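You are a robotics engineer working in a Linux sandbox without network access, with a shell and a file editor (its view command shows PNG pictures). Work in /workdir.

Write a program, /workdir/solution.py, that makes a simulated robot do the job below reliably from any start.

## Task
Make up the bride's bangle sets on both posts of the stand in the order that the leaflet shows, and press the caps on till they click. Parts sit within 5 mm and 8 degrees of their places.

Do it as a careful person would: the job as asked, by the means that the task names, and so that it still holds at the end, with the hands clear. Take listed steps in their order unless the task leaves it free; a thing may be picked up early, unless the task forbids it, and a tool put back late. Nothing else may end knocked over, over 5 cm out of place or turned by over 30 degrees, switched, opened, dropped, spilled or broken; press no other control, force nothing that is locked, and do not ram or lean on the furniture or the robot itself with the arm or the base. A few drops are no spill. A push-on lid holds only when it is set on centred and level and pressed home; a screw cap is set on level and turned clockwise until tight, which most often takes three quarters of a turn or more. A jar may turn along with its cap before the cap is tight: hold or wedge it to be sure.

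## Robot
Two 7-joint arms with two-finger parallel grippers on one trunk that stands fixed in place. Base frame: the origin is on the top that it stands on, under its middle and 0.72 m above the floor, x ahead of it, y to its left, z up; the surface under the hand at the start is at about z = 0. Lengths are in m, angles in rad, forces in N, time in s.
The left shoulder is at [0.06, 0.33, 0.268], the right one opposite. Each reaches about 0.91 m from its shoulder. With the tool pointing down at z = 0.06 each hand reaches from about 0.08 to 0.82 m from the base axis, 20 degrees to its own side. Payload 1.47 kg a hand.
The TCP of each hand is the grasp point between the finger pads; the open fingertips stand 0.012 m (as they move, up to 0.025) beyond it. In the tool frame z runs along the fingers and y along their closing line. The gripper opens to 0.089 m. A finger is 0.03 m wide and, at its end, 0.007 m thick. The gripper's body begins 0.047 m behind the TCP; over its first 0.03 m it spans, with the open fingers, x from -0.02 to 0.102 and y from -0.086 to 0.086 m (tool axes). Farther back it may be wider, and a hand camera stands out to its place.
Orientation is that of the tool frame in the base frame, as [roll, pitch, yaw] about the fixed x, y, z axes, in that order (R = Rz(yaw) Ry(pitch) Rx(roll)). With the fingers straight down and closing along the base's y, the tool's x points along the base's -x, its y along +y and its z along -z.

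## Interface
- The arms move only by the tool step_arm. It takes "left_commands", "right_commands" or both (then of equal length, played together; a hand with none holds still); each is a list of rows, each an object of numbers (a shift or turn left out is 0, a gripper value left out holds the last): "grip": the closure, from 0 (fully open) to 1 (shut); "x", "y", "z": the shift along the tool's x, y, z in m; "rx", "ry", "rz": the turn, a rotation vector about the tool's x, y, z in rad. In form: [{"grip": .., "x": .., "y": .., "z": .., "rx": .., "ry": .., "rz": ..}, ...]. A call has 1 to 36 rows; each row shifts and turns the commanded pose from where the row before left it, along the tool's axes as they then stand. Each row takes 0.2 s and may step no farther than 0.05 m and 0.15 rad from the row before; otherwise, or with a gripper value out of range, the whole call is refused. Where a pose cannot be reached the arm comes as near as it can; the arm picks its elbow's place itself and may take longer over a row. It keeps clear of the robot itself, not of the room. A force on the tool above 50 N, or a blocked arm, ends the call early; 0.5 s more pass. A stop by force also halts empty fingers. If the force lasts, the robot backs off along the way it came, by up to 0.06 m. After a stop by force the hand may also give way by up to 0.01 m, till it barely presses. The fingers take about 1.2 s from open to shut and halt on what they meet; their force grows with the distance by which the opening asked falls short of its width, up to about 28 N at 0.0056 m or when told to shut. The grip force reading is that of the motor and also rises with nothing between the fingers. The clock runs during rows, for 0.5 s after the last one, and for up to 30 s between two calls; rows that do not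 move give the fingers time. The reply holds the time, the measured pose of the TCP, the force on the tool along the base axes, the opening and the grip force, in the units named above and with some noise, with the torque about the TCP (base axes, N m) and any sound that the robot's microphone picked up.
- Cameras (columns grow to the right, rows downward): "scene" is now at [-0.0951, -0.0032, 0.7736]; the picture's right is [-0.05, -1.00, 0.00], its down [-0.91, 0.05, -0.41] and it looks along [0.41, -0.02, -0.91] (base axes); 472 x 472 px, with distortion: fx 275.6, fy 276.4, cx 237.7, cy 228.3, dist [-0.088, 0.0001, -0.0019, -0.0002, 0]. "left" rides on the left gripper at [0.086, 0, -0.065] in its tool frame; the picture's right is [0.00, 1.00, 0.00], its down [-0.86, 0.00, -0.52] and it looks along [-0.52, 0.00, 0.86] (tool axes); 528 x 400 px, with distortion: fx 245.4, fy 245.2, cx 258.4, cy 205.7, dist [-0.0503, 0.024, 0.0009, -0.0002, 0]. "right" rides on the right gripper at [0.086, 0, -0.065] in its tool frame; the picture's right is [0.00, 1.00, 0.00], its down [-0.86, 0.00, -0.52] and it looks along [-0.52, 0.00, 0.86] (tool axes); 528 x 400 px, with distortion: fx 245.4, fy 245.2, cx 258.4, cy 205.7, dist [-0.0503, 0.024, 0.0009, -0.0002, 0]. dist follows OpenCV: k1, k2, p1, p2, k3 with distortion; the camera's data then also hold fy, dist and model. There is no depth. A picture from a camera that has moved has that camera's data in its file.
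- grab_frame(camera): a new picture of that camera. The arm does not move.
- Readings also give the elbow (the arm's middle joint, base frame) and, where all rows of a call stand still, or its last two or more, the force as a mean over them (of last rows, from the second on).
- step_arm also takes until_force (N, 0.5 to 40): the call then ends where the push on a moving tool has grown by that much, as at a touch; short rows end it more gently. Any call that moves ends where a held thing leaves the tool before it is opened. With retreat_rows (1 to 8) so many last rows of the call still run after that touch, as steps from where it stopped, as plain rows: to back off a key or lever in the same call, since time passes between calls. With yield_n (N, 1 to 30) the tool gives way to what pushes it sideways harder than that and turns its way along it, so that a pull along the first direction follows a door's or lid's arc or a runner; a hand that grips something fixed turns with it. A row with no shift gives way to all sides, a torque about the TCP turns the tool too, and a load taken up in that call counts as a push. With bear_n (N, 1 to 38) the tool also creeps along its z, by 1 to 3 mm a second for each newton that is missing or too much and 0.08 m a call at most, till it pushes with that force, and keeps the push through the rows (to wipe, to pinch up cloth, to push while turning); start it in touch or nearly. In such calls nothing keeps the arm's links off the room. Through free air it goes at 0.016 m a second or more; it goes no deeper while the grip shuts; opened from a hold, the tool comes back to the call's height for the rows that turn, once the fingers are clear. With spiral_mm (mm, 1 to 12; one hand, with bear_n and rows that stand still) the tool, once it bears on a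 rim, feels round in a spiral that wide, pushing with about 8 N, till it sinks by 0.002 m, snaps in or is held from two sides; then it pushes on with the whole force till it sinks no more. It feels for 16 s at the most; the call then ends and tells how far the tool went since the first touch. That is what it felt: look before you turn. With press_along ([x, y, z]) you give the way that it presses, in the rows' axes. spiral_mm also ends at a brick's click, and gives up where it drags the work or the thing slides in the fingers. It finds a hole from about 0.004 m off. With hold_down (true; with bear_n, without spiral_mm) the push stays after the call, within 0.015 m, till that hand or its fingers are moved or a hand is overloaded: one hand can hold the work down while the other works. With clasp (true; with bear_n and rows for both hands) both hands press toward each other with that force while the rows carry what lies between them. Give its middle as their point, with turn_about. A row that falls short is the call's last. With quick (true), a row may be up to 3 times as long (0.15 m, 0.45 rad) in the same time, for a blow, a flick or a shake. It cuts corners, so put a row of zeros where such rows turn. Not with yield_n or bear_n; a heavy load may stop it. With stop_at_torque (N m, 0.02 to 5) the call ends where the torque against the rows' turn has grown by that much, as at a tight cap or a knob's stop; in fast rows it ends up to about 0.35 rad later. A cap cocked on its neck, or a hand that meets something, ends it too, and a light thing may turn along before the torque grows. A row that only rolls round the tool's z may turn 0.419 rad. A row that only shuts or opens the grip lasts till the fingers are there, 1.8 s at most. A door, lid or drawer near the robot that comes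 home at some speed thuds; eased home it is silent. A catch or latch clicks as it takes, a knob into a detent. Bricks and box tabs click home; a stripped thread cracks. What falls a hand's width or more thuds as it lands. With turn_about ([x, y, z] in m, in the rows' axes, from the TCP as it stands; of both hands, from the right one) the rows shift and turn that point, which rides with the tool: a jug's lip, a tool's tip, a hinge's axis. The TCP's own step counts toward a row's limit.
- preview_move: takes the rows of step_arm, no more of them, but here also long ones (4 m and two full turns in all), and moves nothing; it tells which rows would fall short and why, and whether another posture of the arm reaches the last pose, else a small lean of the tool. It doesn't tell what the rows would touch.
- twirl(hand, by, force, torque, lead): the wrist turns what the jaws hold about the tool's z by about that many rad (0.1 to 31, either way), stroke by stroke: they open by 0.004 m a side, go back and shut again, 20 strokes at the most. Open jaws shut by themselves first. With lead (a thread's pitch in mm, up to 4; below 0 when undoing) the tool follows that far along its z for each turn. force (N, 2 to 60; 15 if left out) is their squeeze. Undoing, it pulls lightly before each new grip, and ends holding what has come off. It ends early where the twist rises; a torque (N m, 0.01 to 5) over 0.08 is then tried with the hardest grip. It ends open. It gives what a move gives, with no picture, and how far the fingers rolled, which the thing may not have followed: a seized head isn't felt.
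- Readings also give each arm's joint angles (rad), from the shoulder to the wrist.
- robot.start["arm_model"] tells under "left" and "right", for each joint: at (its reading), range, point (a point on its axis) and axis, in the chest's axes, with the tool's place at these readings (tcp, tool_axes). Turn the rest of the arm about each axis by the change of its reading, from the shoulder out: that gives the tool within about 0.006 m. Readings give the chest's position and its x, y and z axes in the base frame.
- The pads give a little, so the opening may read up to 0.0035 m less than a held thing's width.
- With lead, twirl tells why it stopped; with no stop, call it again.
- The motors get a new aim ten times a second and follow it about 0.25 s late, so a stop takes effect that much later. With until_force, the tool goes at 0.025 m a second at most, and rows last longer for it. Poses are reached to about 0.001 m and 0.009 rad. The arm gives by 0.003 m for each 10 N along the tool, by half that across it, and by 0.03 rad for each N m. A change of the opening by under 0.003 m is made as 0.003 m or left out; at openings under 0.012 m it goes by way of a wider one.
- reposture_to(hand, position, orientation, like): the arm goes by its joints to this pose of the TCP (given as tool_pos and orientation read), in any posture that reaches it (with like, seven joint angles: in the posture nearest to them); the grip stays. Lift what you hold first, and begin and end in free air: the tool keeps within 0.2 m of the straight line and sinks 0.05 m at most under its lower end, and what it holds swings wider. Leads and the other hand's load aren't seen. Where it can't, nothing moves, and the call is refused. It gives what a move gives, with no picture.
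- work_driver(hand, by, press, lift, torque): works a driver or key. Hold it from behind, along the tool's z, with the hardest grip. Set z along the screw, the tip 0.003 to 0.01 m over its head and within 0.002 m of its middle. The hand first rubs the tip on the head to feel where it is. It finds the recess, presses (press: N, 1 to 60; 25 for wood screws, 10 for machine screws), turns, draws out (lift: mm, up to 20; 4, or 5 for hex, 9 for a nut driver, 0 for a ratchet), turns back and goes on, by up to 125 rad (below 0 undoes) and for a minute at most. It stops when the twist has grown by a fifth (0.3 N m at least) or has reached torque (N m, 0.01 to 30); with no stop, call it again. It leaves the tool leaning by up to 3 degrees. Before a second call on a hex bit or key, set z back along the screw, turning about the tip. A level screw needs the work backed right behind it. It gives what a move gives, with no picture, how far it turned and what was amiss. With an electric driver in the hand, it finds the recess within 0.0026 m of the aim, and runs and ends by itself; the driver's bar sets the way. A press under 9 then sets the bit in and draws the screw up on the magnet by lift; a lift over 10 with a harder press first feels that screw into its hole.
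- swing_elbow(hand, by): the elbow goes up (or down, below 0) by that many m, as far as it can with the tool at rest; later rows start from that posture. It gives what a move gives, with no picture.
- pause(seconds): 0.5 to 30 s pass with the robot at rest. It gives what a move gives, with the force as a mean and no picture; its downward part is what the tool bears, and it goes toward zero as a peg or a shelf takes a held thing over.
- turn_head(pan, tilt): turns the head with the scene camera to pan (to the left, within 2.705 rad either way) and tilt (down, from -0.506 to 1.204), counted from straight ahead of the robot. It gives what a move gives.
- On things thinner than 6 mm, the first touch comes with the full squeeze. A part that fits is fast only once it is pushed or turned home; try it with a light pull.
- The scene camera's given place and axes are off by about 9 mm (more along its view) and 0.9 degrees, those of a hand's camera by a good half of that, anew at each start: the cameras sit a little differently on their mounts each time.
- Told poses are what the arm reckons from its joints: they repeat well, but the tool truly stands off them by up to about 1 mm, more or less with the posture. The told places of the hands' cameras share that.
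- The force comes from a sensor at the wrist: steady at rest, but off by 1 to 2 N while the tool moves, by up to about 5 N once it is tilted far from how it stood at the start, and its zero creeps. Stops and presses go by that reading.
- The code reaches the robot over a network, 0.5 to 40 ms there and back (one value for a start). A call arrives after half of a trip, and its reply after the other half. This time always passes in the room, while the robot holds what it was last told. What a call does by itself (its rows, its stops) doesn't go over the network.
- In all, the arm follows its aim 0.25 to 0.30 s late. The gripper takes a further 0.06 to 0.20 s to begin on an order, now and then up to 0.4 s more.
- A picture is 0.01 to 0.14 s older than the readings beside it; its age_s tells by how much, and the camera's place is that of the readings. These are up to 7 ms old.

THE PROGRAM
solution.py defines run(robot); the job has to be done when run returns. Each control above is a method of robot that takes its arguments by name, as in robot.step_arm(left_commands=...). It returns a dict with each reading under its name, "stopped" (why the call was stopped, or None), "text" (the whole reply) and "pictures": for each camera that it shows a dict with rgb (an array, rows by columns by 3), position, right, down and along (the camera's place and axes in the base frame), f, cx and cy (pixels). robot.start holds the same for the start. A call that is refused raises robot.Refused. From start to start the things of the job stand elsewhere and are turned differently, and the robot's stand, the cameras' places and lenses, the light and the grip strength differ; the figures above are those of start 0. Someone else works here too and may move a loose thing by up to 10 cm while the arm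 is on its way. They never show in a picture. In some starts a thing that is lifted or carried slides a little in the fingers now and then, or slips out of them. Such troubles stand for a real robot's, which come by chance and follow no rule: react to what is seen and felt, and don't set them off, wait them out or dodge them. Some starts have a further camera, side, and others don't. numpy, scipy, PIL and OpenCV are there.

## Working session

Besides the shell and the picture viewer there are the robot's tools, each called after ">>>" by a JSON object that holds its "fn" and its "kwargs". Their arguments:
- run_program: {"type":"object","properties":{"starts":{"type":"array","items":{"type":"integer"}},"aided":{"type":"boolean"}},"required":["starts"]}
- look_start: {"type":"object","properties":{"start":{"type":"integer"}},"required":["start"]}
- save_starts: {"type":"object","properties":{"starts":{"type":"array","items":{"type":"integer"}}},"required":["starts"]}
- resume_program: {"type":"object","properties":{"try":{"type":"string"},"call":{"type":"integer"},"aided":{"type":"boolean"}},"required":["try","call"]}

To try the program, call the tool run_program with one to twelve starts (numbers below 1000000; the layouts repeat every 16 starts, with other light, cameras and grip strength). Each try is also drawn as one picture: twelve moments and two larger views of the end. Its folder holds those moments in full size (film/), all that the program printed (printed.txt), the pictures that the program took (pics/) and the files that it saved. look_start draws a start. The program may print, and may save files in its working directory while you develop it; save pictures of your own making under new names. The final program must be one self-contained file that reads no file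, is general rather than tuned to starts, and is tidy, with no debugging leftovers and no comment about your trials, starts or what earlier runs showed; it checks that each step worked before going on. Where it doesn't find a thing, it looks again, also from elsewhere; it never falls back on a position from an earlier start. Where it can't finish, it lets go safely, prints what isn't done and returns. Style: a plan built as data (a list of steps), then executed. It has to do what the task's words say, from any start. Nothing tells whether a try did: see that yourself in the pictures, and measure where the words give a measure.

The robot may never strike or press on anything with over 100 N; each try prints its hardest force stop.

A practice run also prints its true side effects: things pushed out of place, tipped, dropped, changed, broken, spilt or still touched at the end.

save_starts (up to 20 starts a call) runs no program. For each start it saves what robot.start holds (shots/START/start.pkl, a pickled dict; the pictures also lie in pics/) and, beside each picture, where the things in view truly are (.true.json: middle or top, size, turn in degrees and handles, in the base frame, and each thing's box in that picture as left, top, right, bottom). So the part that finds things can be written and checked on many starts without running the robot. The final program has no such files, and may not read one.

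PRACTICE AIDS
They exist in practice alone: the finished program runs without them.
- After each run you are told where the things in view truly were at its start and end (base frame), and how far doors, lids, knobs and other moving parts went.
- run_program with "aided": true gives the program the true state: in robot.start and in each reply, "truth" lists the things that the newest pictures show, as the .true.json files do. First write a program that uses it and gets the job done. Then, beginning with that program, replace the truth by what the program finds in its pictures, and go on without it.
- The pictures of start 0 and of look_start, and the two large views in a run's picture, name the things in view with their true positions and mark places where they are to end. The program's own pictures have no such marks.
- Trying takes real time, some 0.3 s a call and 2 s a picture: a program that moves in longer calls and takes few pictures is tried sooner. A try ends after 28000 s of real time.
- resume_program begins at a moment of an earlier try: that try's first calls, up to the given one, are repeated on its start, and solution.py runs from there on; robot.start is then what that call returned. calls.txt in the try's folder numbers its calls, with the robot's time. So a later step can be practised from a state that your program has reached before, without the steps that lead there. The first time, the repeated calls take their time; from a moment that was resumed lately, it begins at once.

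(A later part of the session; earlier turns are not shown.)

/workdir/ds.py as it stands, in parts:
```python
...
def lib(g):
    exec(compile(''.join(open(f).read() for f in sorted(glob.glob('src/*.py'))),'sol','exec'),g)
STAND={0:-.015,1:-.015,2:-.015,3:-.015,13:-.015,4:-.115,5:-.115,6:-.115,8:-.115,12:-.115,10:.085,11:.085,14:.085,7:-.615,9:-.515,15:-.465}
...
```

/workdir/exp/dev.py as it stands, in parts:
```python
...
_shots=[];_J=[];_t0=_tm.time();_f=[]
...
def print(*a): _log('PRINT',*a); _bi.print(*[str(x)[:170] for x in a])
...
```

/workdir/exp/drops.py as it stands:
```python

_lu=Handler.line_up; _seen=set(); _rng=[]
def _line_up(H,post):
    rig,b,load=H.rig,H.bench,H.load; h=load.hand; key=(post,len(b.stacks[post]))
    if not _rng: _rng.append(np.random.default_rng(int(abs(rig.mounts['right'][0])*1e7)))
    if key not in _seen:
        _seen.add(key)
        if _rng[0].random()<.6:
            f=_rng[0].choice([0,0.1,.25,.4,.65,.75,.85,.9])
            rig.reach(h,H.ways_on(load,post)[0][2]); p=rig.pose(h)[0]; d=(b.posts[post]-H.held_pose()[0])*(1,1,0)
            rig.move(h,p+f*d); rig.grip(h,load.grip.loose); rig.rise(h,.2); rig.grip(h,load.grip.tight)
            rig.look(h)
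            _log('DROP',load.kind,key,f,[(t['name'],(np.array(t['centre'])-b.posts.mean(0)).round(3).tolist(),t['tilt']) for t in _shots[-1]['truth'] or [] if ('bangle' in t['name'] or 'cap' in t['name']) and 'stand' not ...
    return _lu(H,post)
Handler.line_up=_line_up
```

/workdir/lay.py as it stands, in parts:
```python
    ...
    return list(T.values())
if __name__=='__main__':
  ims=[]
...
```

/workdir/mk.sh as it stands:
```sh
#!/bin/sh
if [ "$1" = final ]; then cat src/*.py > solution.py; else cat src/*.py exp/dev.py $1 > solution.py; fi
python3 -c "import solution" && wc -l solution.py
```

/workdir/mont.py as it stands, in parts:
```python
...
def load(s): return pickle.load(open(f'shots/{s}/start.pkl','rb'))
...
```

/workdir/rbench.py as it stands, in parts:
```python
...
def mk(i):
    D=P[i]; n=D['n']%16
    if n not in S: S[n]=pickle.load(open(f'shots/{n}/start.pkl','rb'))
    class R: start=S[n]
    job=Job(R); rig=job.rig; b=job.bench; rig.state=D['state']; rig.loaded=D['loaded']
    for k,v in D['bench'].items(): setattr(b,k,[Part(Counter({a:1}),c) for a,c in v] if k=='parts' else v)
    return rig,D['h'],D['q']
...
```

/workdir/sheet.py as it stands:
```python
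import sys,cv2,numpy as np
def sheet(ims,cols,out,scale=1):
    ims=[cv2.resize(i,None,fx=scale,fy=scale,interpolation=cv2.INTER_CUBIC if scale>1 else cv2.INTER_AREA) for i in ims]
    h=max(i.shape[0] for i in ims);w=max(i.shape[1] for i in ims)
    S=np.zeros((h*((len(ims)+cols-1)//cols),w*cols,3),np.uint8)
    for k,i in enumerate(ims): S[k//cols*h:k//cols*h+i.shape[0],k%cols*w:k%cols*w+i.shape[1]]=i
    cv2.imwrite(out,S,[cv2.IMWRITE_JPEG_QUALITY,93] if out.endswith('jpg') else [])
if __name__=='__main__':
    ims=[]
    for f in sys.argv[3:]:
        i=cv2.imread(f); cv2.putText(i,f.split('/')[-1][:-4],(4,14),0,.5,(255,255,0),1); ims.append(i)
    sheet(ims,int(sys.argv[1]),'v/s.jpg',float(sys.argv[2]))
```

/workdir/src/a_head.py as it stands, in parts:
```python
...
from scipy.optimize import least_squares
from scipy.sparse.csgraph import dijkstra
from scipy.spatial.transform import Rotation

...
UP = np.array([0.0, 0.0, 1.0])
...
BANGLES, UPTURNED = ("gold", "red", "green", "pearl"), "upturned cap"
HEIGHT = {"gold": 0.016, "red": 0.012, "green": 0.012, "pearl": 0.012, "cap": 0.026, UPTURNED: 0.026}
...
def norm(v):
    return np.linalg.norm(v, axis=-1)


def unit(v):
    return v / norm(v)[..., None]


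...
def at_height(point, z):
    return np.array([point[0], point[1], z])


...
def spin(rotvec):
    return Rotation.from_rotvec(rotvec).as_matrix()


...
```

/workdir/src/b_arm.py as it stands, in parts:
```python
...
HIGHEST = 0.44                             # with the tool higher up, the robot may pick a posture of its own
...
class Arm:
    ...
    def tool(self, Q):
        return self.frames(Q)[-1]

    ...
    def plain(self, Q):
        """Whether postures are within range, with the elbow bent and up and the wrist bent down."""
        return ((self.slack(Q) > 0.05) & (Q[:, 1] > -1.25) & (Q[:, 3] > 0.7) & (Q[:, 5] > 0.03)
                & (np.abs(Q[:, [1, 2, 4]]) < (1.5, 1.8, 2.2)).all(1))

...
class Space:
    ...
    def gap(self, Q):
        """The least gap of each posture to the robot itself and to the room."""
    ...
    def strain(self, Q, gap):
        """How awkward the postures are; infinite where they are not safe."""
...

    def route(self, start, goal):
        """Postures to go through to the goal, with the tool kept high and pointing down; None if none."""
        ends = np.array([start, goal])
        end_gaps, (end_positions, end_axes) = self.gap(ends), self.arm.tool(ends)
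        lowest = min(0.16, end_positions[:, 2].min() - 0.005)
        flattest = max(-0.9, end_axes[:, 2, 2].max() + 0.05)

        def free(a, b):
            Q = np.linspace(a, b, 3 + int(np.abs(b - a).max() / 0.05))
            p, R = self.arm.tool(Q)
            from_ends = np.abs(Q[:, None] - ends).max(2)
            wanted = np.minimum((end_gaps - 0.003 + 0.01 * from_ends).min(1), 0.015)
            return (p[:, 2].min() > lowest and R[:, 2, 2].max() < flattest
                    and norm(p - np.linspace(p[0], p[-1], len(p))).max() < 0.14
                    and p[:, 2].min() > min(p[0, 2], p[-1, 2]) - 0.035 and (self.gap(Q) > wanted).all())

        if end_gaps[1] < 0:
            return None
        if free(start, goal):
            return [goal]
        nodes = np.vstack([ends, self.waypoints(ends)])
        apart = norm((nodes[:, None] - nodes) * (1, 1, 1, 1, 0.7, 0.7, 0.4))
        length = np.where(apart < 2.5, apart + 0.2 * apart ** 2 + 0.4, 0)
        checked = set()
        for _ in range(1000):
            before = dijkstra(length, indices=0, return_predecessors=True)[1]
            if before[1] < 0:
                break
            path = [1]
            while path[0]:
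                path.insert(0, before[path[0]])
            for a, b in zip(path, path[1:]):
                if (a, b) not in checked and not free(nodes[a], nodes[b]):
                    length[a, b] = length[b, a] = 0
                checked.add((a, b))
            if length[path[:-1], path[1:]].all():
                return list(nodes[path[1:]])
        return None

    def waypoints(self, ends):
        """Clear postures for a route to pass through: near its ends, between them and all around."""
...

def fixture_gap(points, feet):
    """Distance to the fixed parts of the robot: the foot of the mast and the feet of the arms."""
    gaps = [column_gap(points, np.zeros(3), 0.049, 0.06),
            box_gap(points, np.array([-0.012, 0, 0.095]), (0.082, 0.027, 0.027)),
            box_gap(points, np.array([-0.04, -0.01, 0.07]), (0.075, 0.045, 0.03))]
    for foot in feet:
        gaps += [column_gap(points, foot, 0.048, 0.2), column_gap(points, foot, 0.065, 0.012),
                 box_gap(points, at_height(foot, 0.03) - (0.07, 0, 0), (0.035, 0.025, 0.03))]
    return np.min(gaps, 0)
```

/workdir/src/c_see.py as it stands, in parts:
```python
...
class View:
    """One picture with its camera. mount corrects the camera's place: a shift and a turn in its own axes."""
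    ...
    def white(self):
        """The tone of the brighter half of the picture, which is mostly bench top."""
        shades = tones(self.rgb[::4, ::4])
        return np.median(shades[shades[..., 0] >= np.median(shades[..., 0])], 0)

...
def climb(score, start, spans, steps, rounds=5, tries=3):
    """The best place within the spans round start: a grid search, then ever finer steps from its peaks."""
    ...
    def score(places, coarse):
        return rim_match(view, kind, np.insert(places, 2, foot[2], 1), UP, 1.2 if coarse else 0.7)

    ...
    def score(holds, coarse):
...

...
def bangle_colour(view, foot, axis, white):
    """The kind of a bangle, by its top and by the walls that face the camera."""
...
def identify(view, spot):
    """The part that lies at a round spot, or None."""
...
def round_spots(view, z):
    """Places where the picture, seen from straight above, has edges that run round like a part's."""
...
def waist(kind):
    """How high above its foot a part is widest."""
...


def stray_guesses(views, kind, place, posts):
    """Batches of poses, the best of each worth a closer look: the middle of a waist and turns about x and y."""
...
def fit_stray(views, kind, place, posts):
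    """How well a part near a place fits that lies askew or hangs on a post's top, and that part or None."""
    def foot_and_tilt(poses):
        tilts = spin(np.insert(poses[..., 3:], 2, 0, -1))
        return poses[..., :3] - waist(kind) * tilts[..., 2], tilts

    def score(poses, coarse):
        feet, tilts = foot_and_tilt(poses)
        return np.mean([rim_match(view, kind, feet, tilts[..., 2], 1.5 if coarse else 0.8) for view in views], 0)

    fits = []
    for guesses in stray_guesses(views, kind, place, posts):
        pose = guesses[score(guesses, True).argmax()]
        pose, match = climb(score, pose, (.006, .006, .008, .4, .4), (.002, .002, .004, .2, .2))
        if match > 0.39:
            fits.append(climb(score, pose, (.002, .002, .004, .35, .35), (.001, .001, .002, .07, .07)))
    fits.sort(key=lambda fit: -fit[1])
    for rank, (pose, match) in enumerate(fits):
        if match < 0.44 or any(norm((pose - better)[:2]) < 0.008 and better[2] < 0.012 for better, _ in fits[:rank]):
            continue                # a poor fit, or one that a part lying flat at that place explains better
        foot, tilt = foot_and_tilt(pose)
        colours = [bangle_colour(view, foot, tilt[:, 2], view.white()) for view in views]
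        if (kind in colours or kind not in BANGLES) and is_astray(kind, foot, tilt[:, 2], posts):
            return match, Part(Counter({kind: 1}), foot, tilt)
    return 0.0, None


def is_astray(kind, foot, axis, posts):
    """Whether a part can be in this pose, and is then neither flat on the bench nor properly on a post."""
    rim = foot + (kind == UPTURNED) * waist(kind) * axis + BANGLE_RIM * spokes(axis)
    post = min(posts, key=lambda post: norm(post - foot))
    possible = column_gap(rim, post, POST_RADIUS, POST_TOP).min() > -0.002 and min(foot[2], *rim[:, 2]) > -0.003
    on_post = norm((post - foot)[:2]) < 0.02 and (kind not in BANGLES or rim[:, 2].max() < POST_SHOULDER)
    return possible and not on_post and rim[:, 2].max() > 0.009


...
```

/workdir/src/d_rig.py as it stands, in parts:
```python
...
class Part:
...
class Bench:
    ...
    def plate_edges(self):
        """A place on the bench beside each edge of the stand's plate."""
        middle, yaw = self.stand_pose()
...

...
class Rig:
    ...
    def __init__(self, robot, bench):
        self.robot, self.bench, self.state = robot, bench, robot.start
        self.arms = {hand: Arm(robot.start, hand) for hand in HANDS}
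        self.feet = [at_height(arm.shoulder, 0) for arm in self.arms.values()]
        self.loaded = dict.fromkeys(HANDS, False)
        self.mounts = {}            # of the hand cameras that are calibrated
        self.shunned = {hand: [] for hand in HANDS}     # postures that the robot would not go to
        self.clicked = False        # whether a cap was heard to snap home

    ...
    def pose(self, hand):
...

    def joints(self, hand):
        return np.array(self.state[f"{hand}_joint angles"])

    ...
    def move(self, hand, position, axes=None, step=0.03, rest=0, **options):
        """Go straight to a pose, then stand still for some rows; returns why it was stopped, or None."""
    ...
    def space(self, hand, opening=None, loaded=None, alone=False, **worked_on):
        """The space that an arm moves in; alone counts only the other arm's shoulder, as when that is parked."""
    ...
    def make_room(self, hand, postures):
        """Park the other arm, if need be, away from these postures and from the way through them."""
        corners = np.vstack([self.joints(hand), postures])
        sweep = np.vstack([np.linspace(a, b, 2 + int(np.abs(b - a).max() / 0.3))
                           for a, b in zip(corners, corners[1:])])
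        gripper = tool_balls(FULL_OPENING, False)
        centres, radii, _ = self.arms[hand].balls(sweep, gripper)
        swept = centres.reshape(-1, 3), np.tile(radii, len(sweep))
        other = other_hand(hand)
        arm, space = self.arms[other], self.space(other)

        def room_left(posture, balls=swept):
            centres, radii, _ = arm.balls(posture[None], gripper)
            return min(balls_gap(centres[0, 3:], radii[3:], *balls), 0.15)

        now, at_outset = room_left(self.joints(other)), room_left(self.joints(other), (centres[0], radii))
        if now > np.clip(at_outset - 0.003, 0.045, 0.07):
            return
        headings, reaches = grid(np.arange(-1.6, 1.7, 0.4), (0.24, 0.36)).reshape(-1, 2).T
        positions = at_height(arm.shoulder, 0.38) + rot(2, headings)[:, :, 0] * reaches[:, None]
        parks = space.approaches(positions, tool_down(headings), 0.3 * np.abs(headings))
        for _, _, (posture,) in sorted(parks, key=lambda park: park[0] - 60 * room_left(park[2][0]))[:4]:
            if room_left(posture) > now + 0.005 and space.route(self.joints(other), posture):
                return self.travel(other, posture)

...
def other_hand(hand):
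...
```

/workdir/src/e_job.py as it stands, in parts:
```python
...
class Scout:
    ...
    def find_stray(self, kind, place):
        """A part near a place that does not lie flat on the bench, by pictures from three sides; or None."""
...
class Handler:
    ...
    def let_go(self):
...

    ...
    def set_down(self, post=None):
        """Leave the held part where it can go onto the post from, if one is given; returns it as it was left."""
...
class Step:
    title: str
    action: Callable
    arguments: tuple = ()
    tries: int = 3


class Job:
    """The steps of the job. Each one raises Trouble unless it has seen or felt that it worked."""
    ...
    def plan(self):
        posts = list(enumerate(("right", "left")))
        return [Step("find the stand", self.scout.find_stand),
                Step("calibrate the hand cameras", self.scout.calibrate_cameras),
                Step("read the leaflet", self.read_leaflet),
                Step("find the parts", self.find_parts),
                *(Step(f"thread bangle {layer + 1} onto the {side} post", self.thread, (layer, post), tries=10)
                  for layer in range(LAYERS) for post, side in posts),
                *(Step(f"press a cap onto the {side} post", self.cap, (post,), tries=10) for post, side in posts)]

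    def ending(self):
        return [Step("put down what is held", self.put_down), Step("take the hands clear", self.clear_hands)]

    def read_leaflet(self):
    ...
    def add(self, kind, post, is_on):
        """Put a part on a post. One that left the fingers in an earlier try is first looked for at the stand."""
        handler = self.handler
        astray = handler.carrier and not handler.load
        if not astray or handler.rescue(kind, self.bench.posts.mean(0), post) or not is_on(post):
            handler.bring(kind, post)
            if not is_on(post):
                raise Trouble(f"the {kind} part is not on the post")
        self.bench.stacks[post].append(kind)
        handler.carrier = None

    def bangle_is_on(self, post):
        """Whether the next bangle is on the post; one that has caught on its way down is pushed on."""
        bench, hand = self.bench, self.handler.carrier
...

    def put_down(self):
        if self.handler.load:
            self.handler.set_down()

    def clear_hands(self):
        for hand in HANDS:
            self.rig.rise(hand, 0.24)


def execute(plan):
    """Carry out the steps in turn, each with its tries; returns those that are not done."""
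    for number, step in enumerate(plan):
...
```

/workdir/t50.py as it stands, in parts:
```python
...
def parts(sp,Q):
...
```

View /workdir/runs/045_start74411/film.png

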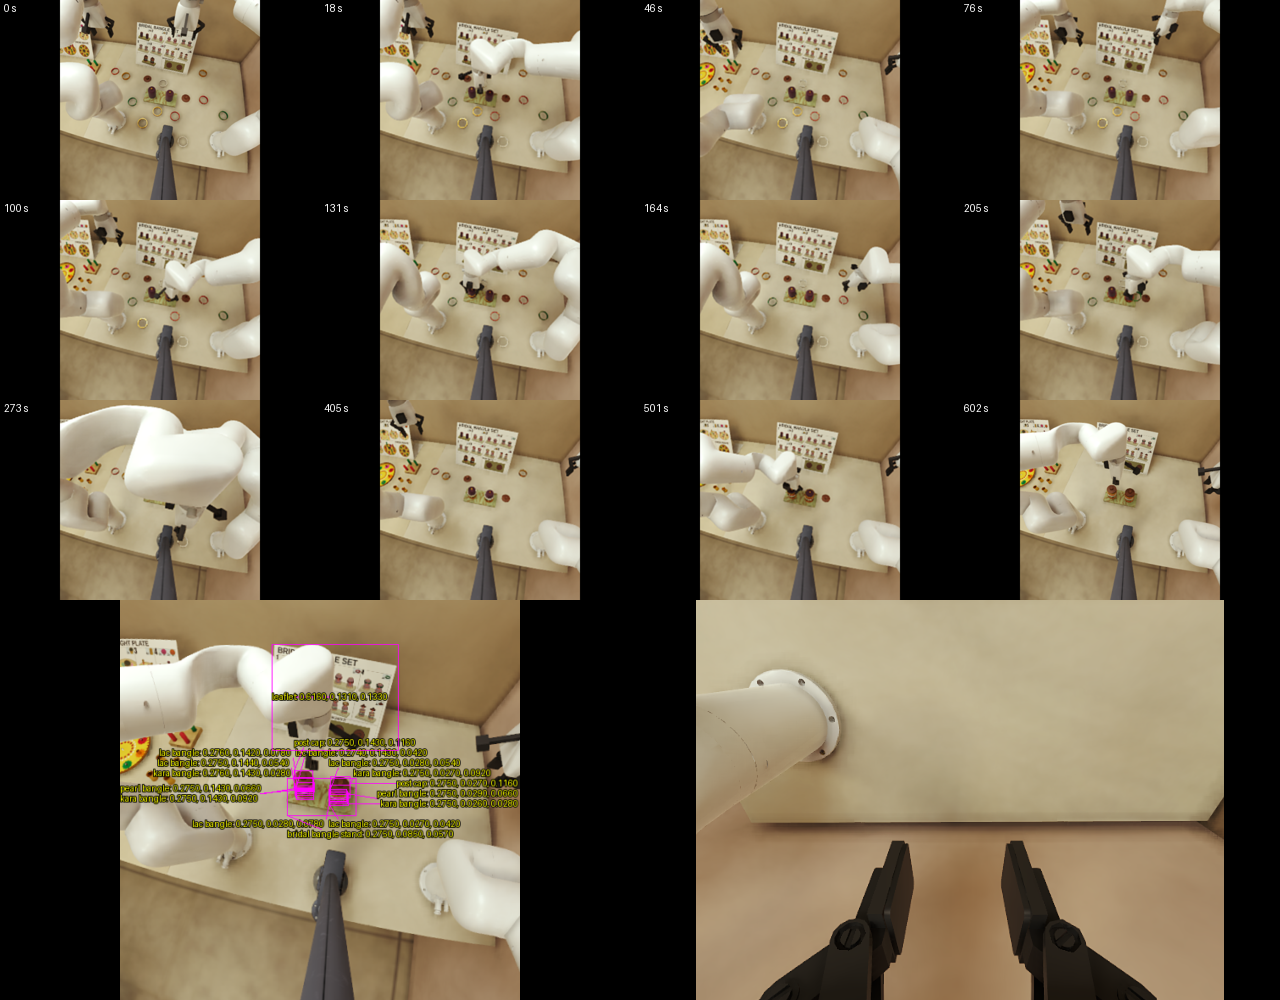

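```bash
cd /workdir && cat > ed2.py <<'E'
import re
s=open('src/b_arm.py').read()
a=s.index('    def route(self, start, goal):'); b=s.index('def fixture_gap')
new='''    def route(self, start, goal):
        """Postures to go through to the goal, with the tool kept high and pointing down; None if none."""
        ends = np.array([start, goal])
        end_gaps, (end_positions, end_axes) = self.gap(ends), self.arm.tool(ends)
        lowest = min(0.16, end_positions[:, 2].min() - 0.005)
        flattest = max(-0.9, end_axes[:, 2, 2].max() + 0.05)

        def clear(Q):
            p, R = self.arm.tool(Q)
            from_ends = np.abs(Q[:, None] - ends).max(2)
            wanted = np.minimum((end_gaps - 0.003 + 0.01 * from_ends).min(1), 0.015)
            return (p[:, 2] > lowest) & (R[:, 2, 2] < flattest) & (self.gap(Q) > wanted)

        def free(a, b):
            Q = np.linspace(a, b, 3 + int(np.abs(b - a).max() / 0.05))
            p = self.arm.tool(Q)[0]
            return (norm(p - np.linspace(p[0], p[-1], len(p))).max() < 0.14
                    and p[:, 2].min() > min(p[0, 2], p[-1, 2]) - 0.035 and clear(Q).all())

        if end_gaps[1] < 0:
            return None
        if free(start, goal):
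            return [goal]
        trees = [[start]], [[goal]]     # the ways found so far from either end; they grow till two of them meet
        for posture in self.waypoints(trees, clear):
            for tree in trees:
                lengths = norm(np.array([way[-1] for way in tree]) - posture) + [0.15 * len(way) for way in tree]
                way = tree[lengths.argmin()]
                if free(way[-1], posture):
                    tree.append(way + [posture])
            out, back = trees[0][-1], trees[1][-1]
            if out[-1] is back[-1]:
                return shortcut(out[:-1] + back[::-1], free)
        return None

    def waypoints(self, trees, clear):
        """Clear postures to try, the easiest first: near the ways found so far, between the ends and all around."""
        rng = np.random.default_rng(len(self.shunned))
        ends = np.array([tree[0][0] for tree in trees])
        for turn in range(12):
            groups = [rng.choice([way[-1] for way in tree], 600) for tree in trees] + [np.linspace(*ends, 300)]
            groups = [Q + rng.normal(size=Q.shape) * rng.uniform(0.04, 0.35, (len(Q), 1)) for Q in groups]
            around = rng.uniform((-2.6, -1.1, -.3, 1.3, 0, 0, -2), (2.6, 0.5, .3, 2.8, 0, 0, 2), (300, 7))
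            around[:, 5] = np.pi - around[:, 1] - around[:, 3]
            chosen = []
            for Q in groups + [around]:
                Q = Q[clear(Q) & self.arm.plain(Q) & (self.arm.tool(Q)[0][:, 2] < HIGHEST)]
                if len(Q):
                    cost = norm(Q[:, None] - ends).sum(1) + self.strain(Q, self.gap(Q)) + 2 * turn * rng.random(len(Q))
                    chosen += [(cost[i], Q[i]) for i in np.argsort(cost)[:30]]
            yield from (posture for _, posture in sorted(chosen, key=lambda choice: choice[0]))


def shortcut(way, free):
    """The postures of a way after its first, without those that a free straight move can leave out."""
    if len(way) == 1:
        return []
    farthest = next(i for i in range(len(way) - 1, 0, -1) if i == 1 or free(way[0], way[i]))
    return [way[farthest]] + shortcut(way[farthest:], free)


'''
open('src/b_arm.py','w').write(s[:a]+new+s[b:])
h=open('src/a_head.py').read().replace('from scipy.sparse.csgraph import dijkstra\n',''); open('src/a_head.py','w').write(h)
E
python3 ed2.py; export OMP_NUM_THREADS=1 OPENBLAS_NUM_THREADS=1; time timeout 560 python3 rbench.py 30
```

```text
827 fail 8 hops [(1, 652), (2, 151), (3, 11), (4, 4), (5, 1)] len 1.89 t mean 0.13 max 9.9
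146 10 left from 0.02 -0.17 c3.2 l-0.2 [13. 17.] 9.9
181 11 right to -0.01 -0.21 c1.1 l-0.4 [58. 24.] 9.2
182 11 right from -0.01 -0.21 c1.1 l-0.4 [24. 15.] 9.5
728 11 left to 0.01 -0.19 c3.1 l-0.2 [81. -3.] 0.0
820 40011 left 033_start40011/noroute293.pkl [45. -8.] 0.0
821 14 left 038_start14/noroute1149.pkl [83. -7.] 0.0
822 14 left 038_start14/noroute1152.pkl [83. -7.] 0.0
823 14 left 038_start14/noroute1678.pkl [87. -8.] 0.0
real	1m8.890s
user	1m47.870s
sys	0m3.334s
```

```bash
cd /workdir && python3 - <<'E'
s=open('src/b_arm.py').read()
s=s.replace('''        flattest = max(-0.9, end_axes[:, 2, 2].max() + 0.05)

        def clear''','''        flattest = max(-0.9, end_axes[:, 2, 2].max() + 0.05)
        margin = np.interp(len(self.shunned), (1, 5), (0.015, 0.006))      # it narrows when tries keep failing

        def clear''').replace(".min(1), 0.015)\n",".min(1), margin)\n")
open('src/b_arm.py','w').write(s)
E
cat > t53.py <<'E'
from rbench import *
def f(i):
    rig,h,q=mk(i); o=[]
    for k in range(6):
        rig.shunned[h]=[np.full(7,9.)]*k; t=time.time(); r=rig.space(h).route(rig.joints(h),q); o.append('%s/%.0fs'%(r and len(r),time.time()-t))
    return i,o
for r in Pool(2).map(f,(145,146,181,182,450,824,825,826),1): print(r)
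rig,h,q=mk(826); r=rig.space(h).route(rig.joints(h),q); print(np.array(r),rig.arms[h].tool(np.array(r))[0])
E
export OMP_NUM_THREADS=1 OPENBLAS_NUM_THREADS=1; python3 t53.py
```

```text
(145, ['3/2s', 'None/11s', 'None/11s', 'None/10s', '3/3s', '3/3s'])
(146, ['None/13s', '3/2s', '3/6s', '3/6s', '2/4s', '2/3s'])
(181, ['None/11s', 'None/11s', 'None/12s', 'None/9s', 'None/9s', 'None/10s'])
(182, ['None/12s', 'None/13s', 'None/10s', 'None/9s', 'None/10s', '4/9s'])
(450, ['3/1s', '2/1s', '2/1s', '2/1s', '3/1s', '2/1s'])
(824, ['5/2s', '5/5s', '4/2s', '5/3s', '5/6s', '4/8s'])
(825, ['4/3s', '4/2s', '5/2s', '4/1s', '5/1s', '5/2s'])
(826, ['3/4s', '4/7s', '3/2s', '3/1s', '4/4s', '3/1s'])
[[ 0.24  0.15  1.54  2.16 -0.28  1.04 -0.61]
 [ 0.74 -0.66  0.38  2.44  0.12  1.04 -1.8 ]
 [ 1.36 -0.6  -0.07  2.77 -0.05  0.97 -2.08]] [[ 0.   -0.11  0.18]
 [ 0.22 -0.    0.31]
 [ 0.14  0.06  0.16]]
```

```bash
cd /workdir && python3 - <<'E'
s=open('src/e_job.py').read()
s=s.replace('''        self.bench.stacks[post].append(kind)
        handler.carrier = None
''','''        self.bench.stacks[post].append(kind)
        handler.carrier = None
        for postures in self.rig.shunned.values():
            postures.clear()
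''')
s=s.replace("    tries: int = 3\n","    tries: int = 5\n").replace("tries=10","tries=15")
s=s.replace('''        return [Step("put down what is held", self.put_down), Step("take the hands clear", self.clear_hands)]
''','''        return [Step("put down what is held", self.put_down), Step("take the hands clear", self.clear_hands)]
''')
s=s.replace('''    def put_down(self):
        if self.handler.load:
            self.handler.set_down()
''','''    def put_down(self):
        """Leave a part that is still held on a free place or, failing that, gently on what is right below."""
        rig, handler = self.rig, self.handler
        if handler.load:
            with suppress(Trouble):
                handler.set_down()
        if handler.load:
            hand = handler.load.hand
            rig.move(hand, at_height(rig.pose(hand)[0], 0.02), step=0.004, until_force=4)
            handler.let_go()
''')
open('src/e_job.py','w').write(s)
s=open('src/d_rig.py').read()
s=s.replace("# postures that the robot would not go to","# postures that could not be reached for this part")
open('src/d_rig.py','w').write(s)
E
cat > t54.py <<'E'
from rbench import *
import re
src=open('src/d_rig.py').read()
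for reaches,z in (("(0.24, 0.36)",.38),("(0.17, 0.24, 0.36)",.38),("(0.17, 0.24, 0.36)",.3),("(0.17, 0.24, 0.36)",.43)):
    import t50; exec(src.replace("(0.24, 0.36)",reaches).replace("arm.shoulder, 0.38","arm.shoulder, %f"%z),vars(t50)); o=[]
    for i in (728,820,821,822,823):
        rig,h,q=mk(i)
        def travel(h,q): rig.state[h+'_joint angles']=q
        rig.state=dict(rig.state); rig.travel=travel; rig.make_room(h,q[None]); o.append((round(rig.space(h).gap(q[None])[0]*1e3),rig.joints(other_hand(h))[:4].round(1).tolist()))
    print(reaches,z,o)
E
python3 t54.py
```

```text
(0.24, 0.36) 0.38 [(-3, [0.4, -0.4, 0.0, 2.0]), (-8, [0.4, -0.4, 0.0, 2.0]), (-7, [-0.0, -0.4, 0.0, 2.0]), (-7, [-0.0, -0.4, 0.0, 2.0]), (-8, [-0.0, -0.4, 0.0, 2.0])]
(0.17, 0.24, 0.36) 0.38 [(-3, [0.4, -0.4, 0.0, 2.0]), (-8, [0.4, -0.4, 0.0, 2.0]), (69, [-0.4, -1.0, 0.0, 2.3]), (71, [-0.4, -1.0, 0.0, 2.3]), (64, [-0.4, -1.0, 0.0, 2.3])]
(0.17, 0.24, 0.36) 0.3 [(-3, [0.4, -0.4, 0.0, 2.0]), (-8, [0.4, -0.4, 0.0, 2.0]), (48, [-0.4, -1.1, 0.0, 2.6]), (48, [-0.4, -1.1, 0.0, 2.6]), (48, [-0.4, -1.1, 0.0, 2.6])]
(0.17, 0.24, 0.36) 0.43 [(-3, [0.4, -0.4, 0.0, 2.0]), (-8, [0.4, -0.4, 0.0, 2.0]), (84, [-0.4, -0.9, 0.0, 2.1]), (83, [-0.4, -0.9, 0.0, 2.1]), (86, [-0.4, -0.9, 0.0, 2.1])]
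```

```bash
cd /workdir && python3 - <<'E'
s=open('src/d_rig.py').read()
s=s.replace("(0.24, 0.36)","(0.17, 0.24, 0.36)")
open('src/d_rig.py','w').write(s)
s=open('src/c_see.py').read()
old=s[s.index("    fits.sort(key=lambda fit: -fit[1])\n"):s.index("        foot, tilt = foot_and_tilt(pose)\n")]
new='''    fits.sort(key=lambda fit: -fit[1])
    eye = np.mean([view.eye for view in views], 0)
    for rank, (pose, match) in enumerate(fits):
        flat = [unit(better[:3] - eye) for better, _ in fits[:rank] if better[2] < 0.012]
        if match < 0.44 or any(norm(unit(pose[:3] - eye) - ray) < 0.03 for ray in flat):
            continue                # a poor fit, or one that a flat part in that line of sight explains better
'''
open('src/c_see.py','w').write(s.replace(old,new))
E
cat >> exp/dev.py <<'E'
_fs=fit_stray; _ns=[0]
def _save_stray(views,kind,place,posts):
    _ns[0]+=1
    _pk.dump(dict(kind=kind,place=place,posts=posts,n=len(_shots)-1,shots=[(s['pic'],s['mount'],s['truth'],cv2.imencode('.png',v.rgb.astype(np.uint8))[1]) for s,v in zip(_shots[-len(views):],views)]),open('stray%03d.pkl'%_ns[0],'wb'))
def fit_stray(views,kind,place,posts):
    if kind!=UPTURNED: _save_stray(views,kind,place,posts)
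    return _fs(views,kind,place,posts)
E
cat > exp/neg.py <<'E'

def fit_stray(views,kind,place,posts):
    _save_stray(views,kind,place,posts); return 0,None
def _neg(job):
    b=job.bench
    for place in [b.posts.mean(0),*b.plate_edges()[:3],b.parts[0].foot,b.parts[5].foot]: job.scout.find_stray('red',place)
_pl=Job.plan
Job.plan=lambda s:_pl(s)[:4]+[Step('neg',_neg,(s,))]
E
./mk.sh exp/neg.py
```

```text
1802 solution.py
```

>>> {"fn": "run_program", "kwargs": {"starts": [8,9,12], "aided": true}}

```text
start 8: the program ran to its end; ended at 180 s after 133 calls; force stops 0; side effects: none; picture: runs/047_start8/film.png
truly, at the start (base frame, m): kara bangle middle [0.246, 0.222, 0.008], turned 40.0 degrees; kara bangle middle [0.205, -0.602, 0.008], turned -18.0 degrees; lac bangle middle [0.404, -0.155, 0.006], turned 63.0 degrees; lac bangle middle [0.169, 0.075, 0.006], turned -91.0 degrees; lac bangle middle [0.259, -0.332, 0.006], turned 125.0 degrees; lac bangle middle [0.37, 0.345, 0.006], turned -35.0 degrees; pearl bangle middle [0.443, -0.525, 0.006], turned -67.0 degrees; pearl bangle middle [0.381, 0.02, 0.006], turned -178.0 degrees; lac bangle middle [0.259, -0.47, 0.006], turned -100.0 degrees; lac bangle middle [0.268, 0.322, 0.006], turned 162.0 degrees; kara bangle middle [0.095, -0.078, 0.008], turned -14.0 degrees; kara bangle middle [0.473, -0.425, 0.008], turned 135.0 degrees; post cap middle [0.367, 0.117, 0.013], turned -162.0 degrees; post cap middle [0.397, -0.255, 0.013], turned 41.0 degrees; leaflet middle [0.609, -0.114, 0.133], turned -96.0 degrees; bridal bangle stand middle [0.275, -0.115, 0.057], turned -90.0 degrees
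truly, at the end (base frame, m): kara bangle middle [0.246, 0.222, 0.008], turned 40.0 degrees; kara bangle middle [0.205, -0.602, 0.008], turned -18.0 degrees; lac bangle middle [0.404, -0.155, 0.006], turned 63.0 degrees; lac bangle middle [0.169, 0.075, 0.006], turned -91.0 degrees; lac bangle middle [0.259, -0.332, 0.006], turned 125.0 degrees; lac bangle middle [0.37, 0.345, 0.006], turned -35.0 degrees; pearl bangle middle [0.443, -0.525, 0.006], turned -67.0 degrees; pearl bangle middle [0.381, 0.02, 0.006], turned -178.0 degrees; lac bangle middle [0.259, -0.47, 0.006], turned -100.0 degrees; lac bangle middle [0.268, 0.322, 0.006], turned 162.0 degrees; kara bangle middle [0.095, -0.078, 0.008], turned -14.0 degrees; kara bangle middle [0.473, -0.425, 0.008], turned 135.0 degrees; post cap middle [0.367, 0.117, 0.013], turned -162.0 degrees; post cap middle [0.397, -0.255, 0.013], turned 41.0 degrees; bridal bangle stand middle [0.275, -0.115, 0.057], turned -90.0 degrees; candle ferrule middle [0.215, 0.44, 0.017], turned 180.0 degrees
The leaflet shows, from the bottom up: gold, red, green, pearl, red, gold
Both bangle sets are made up.

start 9: the program ran to its end; ended at 134 s after 100 calls; force stops 0; side effects: none; picture: runs/047_start9/film.png
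truly, at the start (base frame, m): kara bangle middle [0.229, -0.317, 0.008], turned -50.0 degrees; kara bangle middle [0.171, -0.577, 0.008], turned 97.0 degrees; lac bangle middle [0.109, -0.846, 0.006], turned 32.0 degrees; lac bangle middle [0.34, -0.113, 0.006], turned 24.0 degrees; lac bangle middle [0.251, -0.677, 0.006], turned 168.0 degrees; lac bangle middle [0.106, -0.225, 0.006], turned 48.0 degrees; pearl bangle middle [0.06, -0.629, 0.006], turned 133.0 degrees; pearl bangle middle [0.355, -0.212, 0.006], turned 159.0 degrees; lac bangle middle [0.264, -0.956, 0.006], turned 166.0 degrees; lac bangle middle [0.141, -0.069, 0.006], turned 96.0 degrees; kara bangle middle [0.385, -0.402, 0.008], turned -80.0 degrees; kara bangle middle [0.41, -0.644, 0.008], turned -56.0 degrees; post cap middle [0.156, -0.457, 0.013], turned -42.0 degrees; post cap middle [0.342, -0.773, 0.013], turned 101.0 degrees; candle middle [0.385, 0.045, 0.039], turned -180.0 degrees; candle middle [0.445, 0.045, 0.039], turned -180.0 degrees
truly, at the end (base frame, m): kara bangle middle [0.229, -0.317, 0.008], turned -50.0 degrees; kara bangle middle [0.171, -0.577, 0.008], turned 97.0 degrees; lac bangle middle [0.109, -0.846, 0.006], turned 32.0 degrees; lac bangle middle [0.34, -0.113, 0.006], turned 24.0 degrees; lac bangle middle [0.251, -0.677, 0.006], turned 168.0 degrees; lac bangle middle [0.106, -0.225, 0.006], turned 48.0 degrees; pearl bangle middle [0.06, -0.629, 0.006], turned 133.0 degrees; pearl bangle middle [0.355, -0.212, 0.006], turned 159.0 degrees; lac bangle middle [0.264, -0.956, 0.006], turned 166.0 degrees; lac bangle middle [0.141, -0.069, 0.006], turned 96.0 degrees; kara bangle middle [0.385, -0.402, 0.008], turned -80.0 degrees; kara bangle middle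 [0.41, -0.644, 0.008], turned -56.0 degrees; post cap middle [0.156, -0.457, 0.013], turned -42.0 degrees; post cap middle [0.342, -0.773, 0.013], turned 101.0 degrees; henna night plate middle [0.305, 0.325, 0.011], turned -90.0 degrees; candle middle [0.385, 0.105, 0.039], turned -180.0 degrees
The leaflet shows, from the bottom up: gold, red, green, pearl, red, gold
Both bangle sets are made up.

start 12: the program ran to its end; ended at 161 s after 125 calls; force stops 0; side effects: none; picture: runs/047_start12/film.png
truly, at the start (base frame, m): kara bangle middle [0.018, 0.196, 0.008], turned 144.0 degrees; kara bangle middle [0.252, -0.282, 0.008], turned -158.0 degrees; lac bangle middle [0.385, -0.274, 0.006], turned -156.0 degrees; lac bangle middle [0.401, -0.127, 0.006], turned 146.0 degrees; lac bangle middle [0.427, -0.395, 0.006], turned 174.0 degrees; lac bangle middle [0.367, 0.24, 0.006], turned 142.0 degrees; pearl bangle middle [0.11, 0.003, 0.006], turned 31.0 degrees; lac bangle middle [0.161, 0.093, 0.006], turned 89.0 degrees; kara bangle middle [0.254, 0.162, 0.008], turned -91.0 degrees; kara bangle middle [0.223, -0.393, 0.008], turned -108.0 degrees; post cap middle [0.395, 0.144, 0.013], turned 12.0 degrees; post cap middle [0.405, -0.532, 0.013], turned 3.0 degrees; bridal bangle stand middle [0.275, -0.115, 0.057], turned -90.0 degrees; leaflet middle [0.6, -0.122, 0.133], turned -90.0 degrees; candle middle [0.385, 0.445, 0.039], turned 180.0 degrees; candle middle [0.445, 0.445, 0.039], turned 180.0 degrees
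truly, at the end (base frame, m): kara bangle middle [0.018, 0.196, 0.008], turned 144.0 degrees; kara bangle middle [0.252, -0.282, 0.008], turned -158.0 degrees; lac bangle middle [0.385, -0.274, 0.006], turned -156.0 degrees; lac bangle middle [0.401, -0.127, 0.006], turned 146.0 degrees; lac bangle middle [0.427, -0.395, 0.006], turned 174.0 degrees; lac bangle middle [0.367, 0.24, 0.006], turned 142.0 degrees; pearl bangle middle [0.192, -0.531, 0.006], turned -6.0 degrees; pearl bangle middle [0.11, 0.003, 0.006], turned 31.0 degrees; lac bangle middle [0.059, -0.439, 0.006], turned 151.0 degrees; lac bangle middle [0.161, 0.093, 0.006], turned 89.0 degrees; kara bangle middle [0.254, 0.162, 0.008], turned -91.0 degrees; kara bangle middle [0.223, -0.393, 0.008], turned -108.0 degrees; post cap middle [0.395, 0.144, 0.013], turned 12.0 degrees; post cap middle [0.405, -0.532, 0.013], turned 3.0 degrees; bridal bangle stand middle [0.275, -0.115, 0.057], turned -90.0 degrees; candle ferrule middle [0.215, 0.44, 0.017], turned 180.0 degrees
The leaflet shows, from the bottom up: gold, red, green, pearl, red, gold
Both bangle sets are made up.
```

```bash
cd /workdir && cat > t55.py <<'E'
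from ds import *
import sys,os,inspect
from multiprocessing import Pool
src=''.join(open(f).read() for f in sorted(glob.glob('src/*.py'))).replace("    fits.sort(key=lambda fit: -fit[1])\n","    fits.sort(key=lambda fit: -fit[1]); return fits\n")
exec(src)
def views(D): return [View(dict(p,rgb=cv2.imdecode(im,1)),m) for p,m,t,im in D['shots']]
def one(f):
    c=f.replace('stray','fits')
    D=pickle.load(open(f,'rb')); V=views(D)
    if not os.path.exists(c):
        kinds=['red','gold','cap',UPTURNED] if '047' in f else [D['kind']]+[UPTURNED]*(D['kind']=='cap')
        pickle.dump({k:fit_stray(V,k,D['place'],D['posts']) for k in kinds},open(c,'wb'))
    F=pickle.load(open(c,'rb')); out=[]; eye=np.mean([v.eye for v in V],0)
    T={tuple(t['centre']):t for s in D['shots'] for t in s[2] if t['name'] in('kara bangle','lac bangle','pearl bangle','post cap')}
    for k,fits in F.items():
        done=[]
        for r,(pose,m) in enumerate(fits):
            tilt=spin(np.append(pose[3:],0)); foot=pose[:3]-waist(k)*tilt[:,2]
            if m<.44 or not is_astray(k,foot,tilt[:,2],D['posts']) or any(norm(pose[:3]-d)<.003 for d in done): continue
            done.append(pose[:3]); mid=foot+HEIGHT[k]/2*tilt[:,2]
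            a=min([(norm(unit(pose[:3]-eye)-unit(b[:3]-eye)),mm) for b,mm in fits[:r] if b[2]<.012],default=(9,0))
            c=min(T,key=lambda c:norm(c-mid),default=None); err=norm(c-mid) if c else 9
            out.append((f[5:-4],k,err,m,a[0],a[1],mid[2],np.degrees(np.arccos(tilt[2,2])),c and T[c]['name'][:5],c and T[c]['tilt'],''.join(bangle_colour(v,foot,tilt[:,2],v.white())[:2] for v in V) if k in BANGLES else ''))
    return out
if __name__=='__main__':
    R=sum(Pool(2).map(one,sorted(glob.glob(f'runs/{sys.argv[1]}*/stray*.pkl')),1),[])
    print(len(R),'candidates; angles of false ones',np.sort([r[4] for r in R if r[2]>.004]).round(3).tolist())
    for r in R:
        if r[4]>.025 or r[2]<.004: print('%s %s err %.3f m %.2f ang %.3f (%.2f) z %.3f tilt %.0f | %s %s %s'%r)
E
export OMP_NUM_THREADS=1 OPENBLAS_NUM_THREADS=1; time python3 t55.py 047
```

```text
Still running in the background as job /tmp/bash_jobs.1000/e2ed93ad5ed9 (pid 2057).
```

```bash
cat /tmp/bash_jobs.1000/e2ed93ad5ed9/stdout | cut -c1-1500 | head -40
```

```text
163 candidates; angles of false ones [0.001, 0.001, 0.001, 0.002, 0.002, 0.002, 0.002, 0.002, 0.003, 0.003, 0.003, 0.003, 0.003, 0.003, 0.003, 0.003, 0.003, 0.004, 0.004, 0.004, 0.004, 0.004, 0.004, 0.004, 0.005, 0.005, 0.005, 0.005, 0.005, 0.005, 0.005, 0.005, 0.006, 0.006, 0.006, 0.006, 0.006, 0.006, 0.006, 0.006, 0.006, 0.006, 0.006, 0.007, 0.007, 0.007, 0.007, 0.007, 0.007, 0.007, 0.007, 0.008, 0.008, 0.008, 0.008, 0.008, 0.008, 0.008, 0.008, 0.008, 0.009, 0.009, 0.009, 0.009, 0.009, 0.009, 0.009, 0.009, 0.01, 0.01, 0.01, 0.01, 0.01, 0.01, 0.01, 0.01, 0.01, 0.011, 0.011, 0.012, 0.012, 0.012, 0.012, 0.012, 0.012, 0.013, 0.013, 0.013, 0.014, 0.014, 0.014, 0.014, 0.014, 0.014, 0.015, 0.015, 0.015, 0.015, 0.016, 0.016, 0.016, 0.017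, 0.018, 0.019, 0.019, 0.02, 0.023, 0.309, 0.32, 0.339, 0.339, 0.345, 0.345, 0.347, 0.375, 0.375, 0.381, 0.394, 0.396, 0.401, 0.404, 0.408, 0.411, 0.424, 0.426, 0.444, 0.445, 0.456, 0.493, 0.497, 0.498, 0.505, 0.521, 0.526, 0.542, 0.553, 0.554, 0.659, 0.709, 0.711, 0.72, 0.722, 0.725, 0.731, 0.737, 0.955, 9.0, 9.0, 9.0, 9.0, 9.0, 9.0, 9.0, 9.0, 9.0, 9.0, 9.0, 9.0, 9.0, 9.0, 9.0, 9.0, 9.0]
047_start12/stray001 red err 0.006 m 0.45 ang 0.659 (0.73) z 0.014 tilt 3 | kara  0 gogope
047_start12/stray001 gold err 0.014 m 0.49 ang 0.426 (0.71) z 0.016 tilt 140 | lac b 0 rerepe
047_start12/stray001 cap err 0.017 m 0.58 ang 9.000 (0.00) z 0.023 tilt 11 | lac b 0 
047_start12/stray001 cap err 0.025 m 0.48 ang 9.000 (0.00) z 0.031 tilt 11 | lac b 0 
047_start12/stray001 cap err 0.028 m 0.46 ang 9.000 (0.00) z 0.031 tilt 16 | lac b 0 
047_start12/stray002 red err 0.014 m 0.52 ang 0.345 (0.73) z 0.017 tilt 156 | lac b 0 grgrpe
047_start12/stray002 red err 0.015 m 0.47 ang 0.347 (0.70) z 0.021 tilt 3 | kara  0 gogope
047_start12/stray002 gold err 0.014 m 0.50 ang 0.339 (0.72) z 0.016 tilt 138 | lac b 0 grgrpe
047_start12/stray002 gold err 0.015 m 0.46 ang 0.345 (0.70) z 0.021 tilt 3 | kara  0 gogope
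047_start12/stray002 cap err 0.019 m 0.58 ang 9.000 (0.00) z 0.025 tilt 10 | lac b 0 
047_start12/stray002 cap err 0.019 m 0.58 ang 9.000 (0.00) z 0.024 tilt 15 | lac b 0 
047_start12/stray002 cap err 0.019 m 0.57 ang 0.444 (0.58) z 0.026 tilt 29 | kara  0 
047_start12/stray002 cap err 0.023 m 0.54 ang 0.445 (0.58) z 0.030 tilt 24 | kara  0 
047_start12/stray002 cap err 0.017 m 0.46 ang 0.456 (0.58) z 0.023 tilt 6 | lac b 0 
047_start12/stray003 gold err 0.013 m 0.54 ang 0.955 (0.70) z 0.016 tilt 145 | lac b 0 rerere
047_start12/stray003 cap err 0.016 m 0.56 ang 9.000 (0.00) z 0.024 tilt 8 | kara  0 
047_start12/stray003 cap err 0.024 m 0.51 ang 9.000 (0.00) z 0.031 tilt 7 | kara  0 
047_start12/stray003 cap err 0.021 m 0.49 ang 9.000 (0.00) z 0.025 tilt 14 | lac b 0 
047_start12/stray003 cap err 0.028 m 0.47 ang 0.424 (0.48) z 0.035 tilt 9 | kara  0 
047_start12/stray003 cap err 0.026 m 0.45 ang 0.320 (0.47) z 0.030 tilt 11 | lac b 0 
047_start12/stray004 cap err 0.015 m 0.49 ang 9.000 (0.00) z 0.021 tilt 7 | pearl 0 
047_start12/stray005 cap err 0.017 m 0.56 ang 9.000 (0.00) z 0.022 tilt 13 | lac b 0 
047_start12/stray005 cap err 0.013 m 0.55 ang 0.339 (0.56) z 0.018 tilt 16 | pearl 0 
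047_start12/stray005 cap err 0.017 m 0.55 ang 0.401 (0.56) z 0.024 tilt 13 | kara  0 
047_start12/stray005 cap err 0.023 m 0.51 ang 0.396 (0.56) z 0.031 tilt 11 | kara  0 
047_start12/stray006 cap err 0.014 m 0.62 ang 9.000 (0.00) z 0.022 tilt 6 | kara  0 
047_start12/stray006 cap err 0.015 m 0.45 ang 0.505 (0.55) z 0.020 tilt 6 | lac b 0 
047_start8/stray001 cap err 0.016 m 0.60 ang 9.000 (0.00) z 0.021 tilt 12 | lac b 0 
047_start8/stray001 cap err 0.013 m 0.45 ang 0.542 (0.60) z 0.019 tilt 7 | pearl 0 
047_start8/stray002 cap err 0.017 m 0.47 ang 0.309 (0.67) z 0.023 tilt 9 | lac b 0 
047_start8/stray004 cap err 0.014 m 0.57 ang 9.000 (0.00) z 0.022 tilt 13 | kara  0 
047_start8/stray005 cap err 0.018 m 0.58 ang 9.000 (0.00) z 0.023 tilt 11 | lac b 0 
047_start8/stray005 cap err 0.019 m 0.51 ang 9.000 (0.00) z 0.026 tilt 14 | kara  0 
047_start8/stray005 cap err 0.025 m 0.49 ang 0.521 (0.49) z 0.030 tilt 13 | lac b 0 
047_start8/stray006 cap err 0.014 m 0.58 ang 9.000 (0.00) z 0.020 tilt 7 | lac b 0 
047_start9/stray001 red err 0.013 m 0.56 ang 0.711 (0.58) z 0.018 tilt 146 | kara  0 gogogo
047_start9/stray001 gold err 0.013 m 0.55 ang 0.709 (0.60) z 0.018 tilt 147 | kara  0 gogogo
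047_start9/stray001 cap err 0.019 m 0.58 ang 0.375 (0.63) z 0.027 tilt 3 | kara  0 
047_start9/stray001 cap err 0.023 m 0.55 ang 0.375 (0.63) z 0.031 tilt 8 | kara  0 
```

```bash
cd /workdir && python3 - <<'E'
s=open('src/c_see.py').read()
a=s.index("    fits = []\n    for guesses in stray_guesses"); b=s.index("def is_astray")
s=s[:a]+'''    eye = np.mean([view.eye for view in views], 0)
    explained = unit(flat_parts(views, place) + 0.006 * UP - eye)       # the lines of sight to parts that lie flat
    best_match, best = 0.44, None
    for guesses in stray_guesses(views, kind, place, posts):
        pose = guesses[score(guesses, True).argmax()]
        pose, match = climb(score, pose, (.006, .006, .008, .4, .4), (.002, .002, .004, .2, .2))
        if match < best_match - 0.05 or (norm(explained - unit(pose[:3] - eye)) < 0.035).any():
            continue
        pose, match = climb(score, pose, (.002, .002, .004, .35, .35), (.001, .001, .002, .07, .07))
        foot, tilt = foot_and_tilt(pose)
        colours = [bangle_colour(view, foot, tilt[:, 2], view.white()) for view in views]
        if match > best_match and (kind in colours or kind not in BANGLES) and is_astray(kind, foot, tilt[:, 2], posts):
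            best_match, best = match, Part(Counter({kind: 1}), foot, tilt)
    return best_match, best


def flat_parts(views, place):
    """The feet of the parts near a place that lie flat: two views put each on the same spot of the bench."""
    parts = [identify(view, spot) for view in views for spot in round_spots(view, 0.0) if norm(spot - place) < 0.2]
    feet = np.reshape([part.foot for part in parts if part], (-1, 3))
    return feet[(norm(feet[:, None] - feet) < 0.003).sum(1) > 1]


'''+s[b:]
s=s.replace("if match < best_match - 0.05 or (norm(explained","if match < 0.39 or (norm(explained")
open('src/c_see.py','w').write(s)
E
cat > t56.py <<'E'
from ds import *
import sys,time
from multiprocessing import Pool
lib(globals())
def views(D): return [View(dict(p,rgb=cv2.imdecode(im,1)),m) for p,m,t,im in D['shots']]
def one(f):
    D=pickle.load(open(f,'rb')); V=views(D); out=[]; P=D['posts']
    for kind in (['red','gold','pearl','green','cap'] if '047' in f else [D['kind']]):
        t=time.process_time(); m,r=max((fit_stray(V,k,D['place'],P) for k in [kind]+[UPTURNED]*(kind=='cap')),key=lambda x:x[0]); t=time.process_time()-t
        name=dict(cap='post cap',gold='kara bangle',pearl='pearl bangle').get(kind,'lac bangle')
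        tr={tuple(x['centre']):x['tilt'] for s in D['shots'] for x in s[2] if x['name']==name}
        odd=[(c,a) for c,a in tr.items() if norm((np.array(c)-D['place'])[:2])<.17 and (3<a<177 or kind=='cap' and a>3 or c[2]>.015 and norm((P-c)[:,:2]).min()>.005)]
        if r is None: out.append((f[5:-4],kind,'MISS' if odd else 'ok-',t,odd)); continue
        mid=r.foot+HEIGHT[r.kind]/2*r.tilt[:,2]; a=np.degrees(np.arccos(r.tilt[2,2])); a=180-a if 'up' in r.kind else a
        ok=any(norm(mid-c)<.004 and min(abs(a-b),abs(180-a-b) if kind!='cap' else 99)<8 for c,b in odd)
        out.append((f[5:-4],kind,'ok+' if ok else 'WRONG',t,(r.kind,round(float(m),2),mid.round(3).tolist(),round(a),odd)))
    return out
if __name__=='__main__':
    R=sum(Pool(2).map(one,sorted(glob.glob(f'runs/{sys.argv[1]}*/stray*.pkl')),1),[]); print(Counter(r[2] for r in R),'t mean %.0f max %.0f'%(np.mean([r[3] for r in R]),max(r[3] for r in R)))
    for r in R:
        if r[2][:2]!='ok': print(*r[:3],r[4])
E
export OMP_NUM_THREADS=1 OPENBLAS_NUM_THREADS=1; time python3 t56.py 047 | head -30
```

```text
Still running in the background as job /tmp/bash_jobs.1000/873ce9cf8c8f (pid 2258).
```

```bash
cat /tmp/bash_jobs.1000/873ce9cf8c8f/stdout | cut -c1-200 | head -30; tail -3 /tmp/bash_jobs.1000/873ce9cf8c8f/stderr
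```

```text
Counter({'ok-': 88, 'WRONG': 2}) t mean 24 max 52
047_start12/stray002 pearl WRONG ('pearl', 0.52, [0.422, -0.388, 0.017], 156, [])
047_start12/stray002 green WRONG ('green', 0.52, [0.422, -0.388, 0.017], 156, [])
real	19m18.034s
user	36m14.886s
sys	0m17.786s
```

```bash
cd /workdir && python3 - <<'E'
s=open('src/c_see.py').read()
s=s.replace("flat_parts(views, place)","flat_parts(views)").replace(" if norm(spot - place) < 0.2]","]").replace("The feet of the parts near a place that lie flat","The feet of the parts that lie flat")
open('src/c_see.py','w').write(s)
E
./mk.sh exp/drops.py
```

```text
1813 solution.py
```

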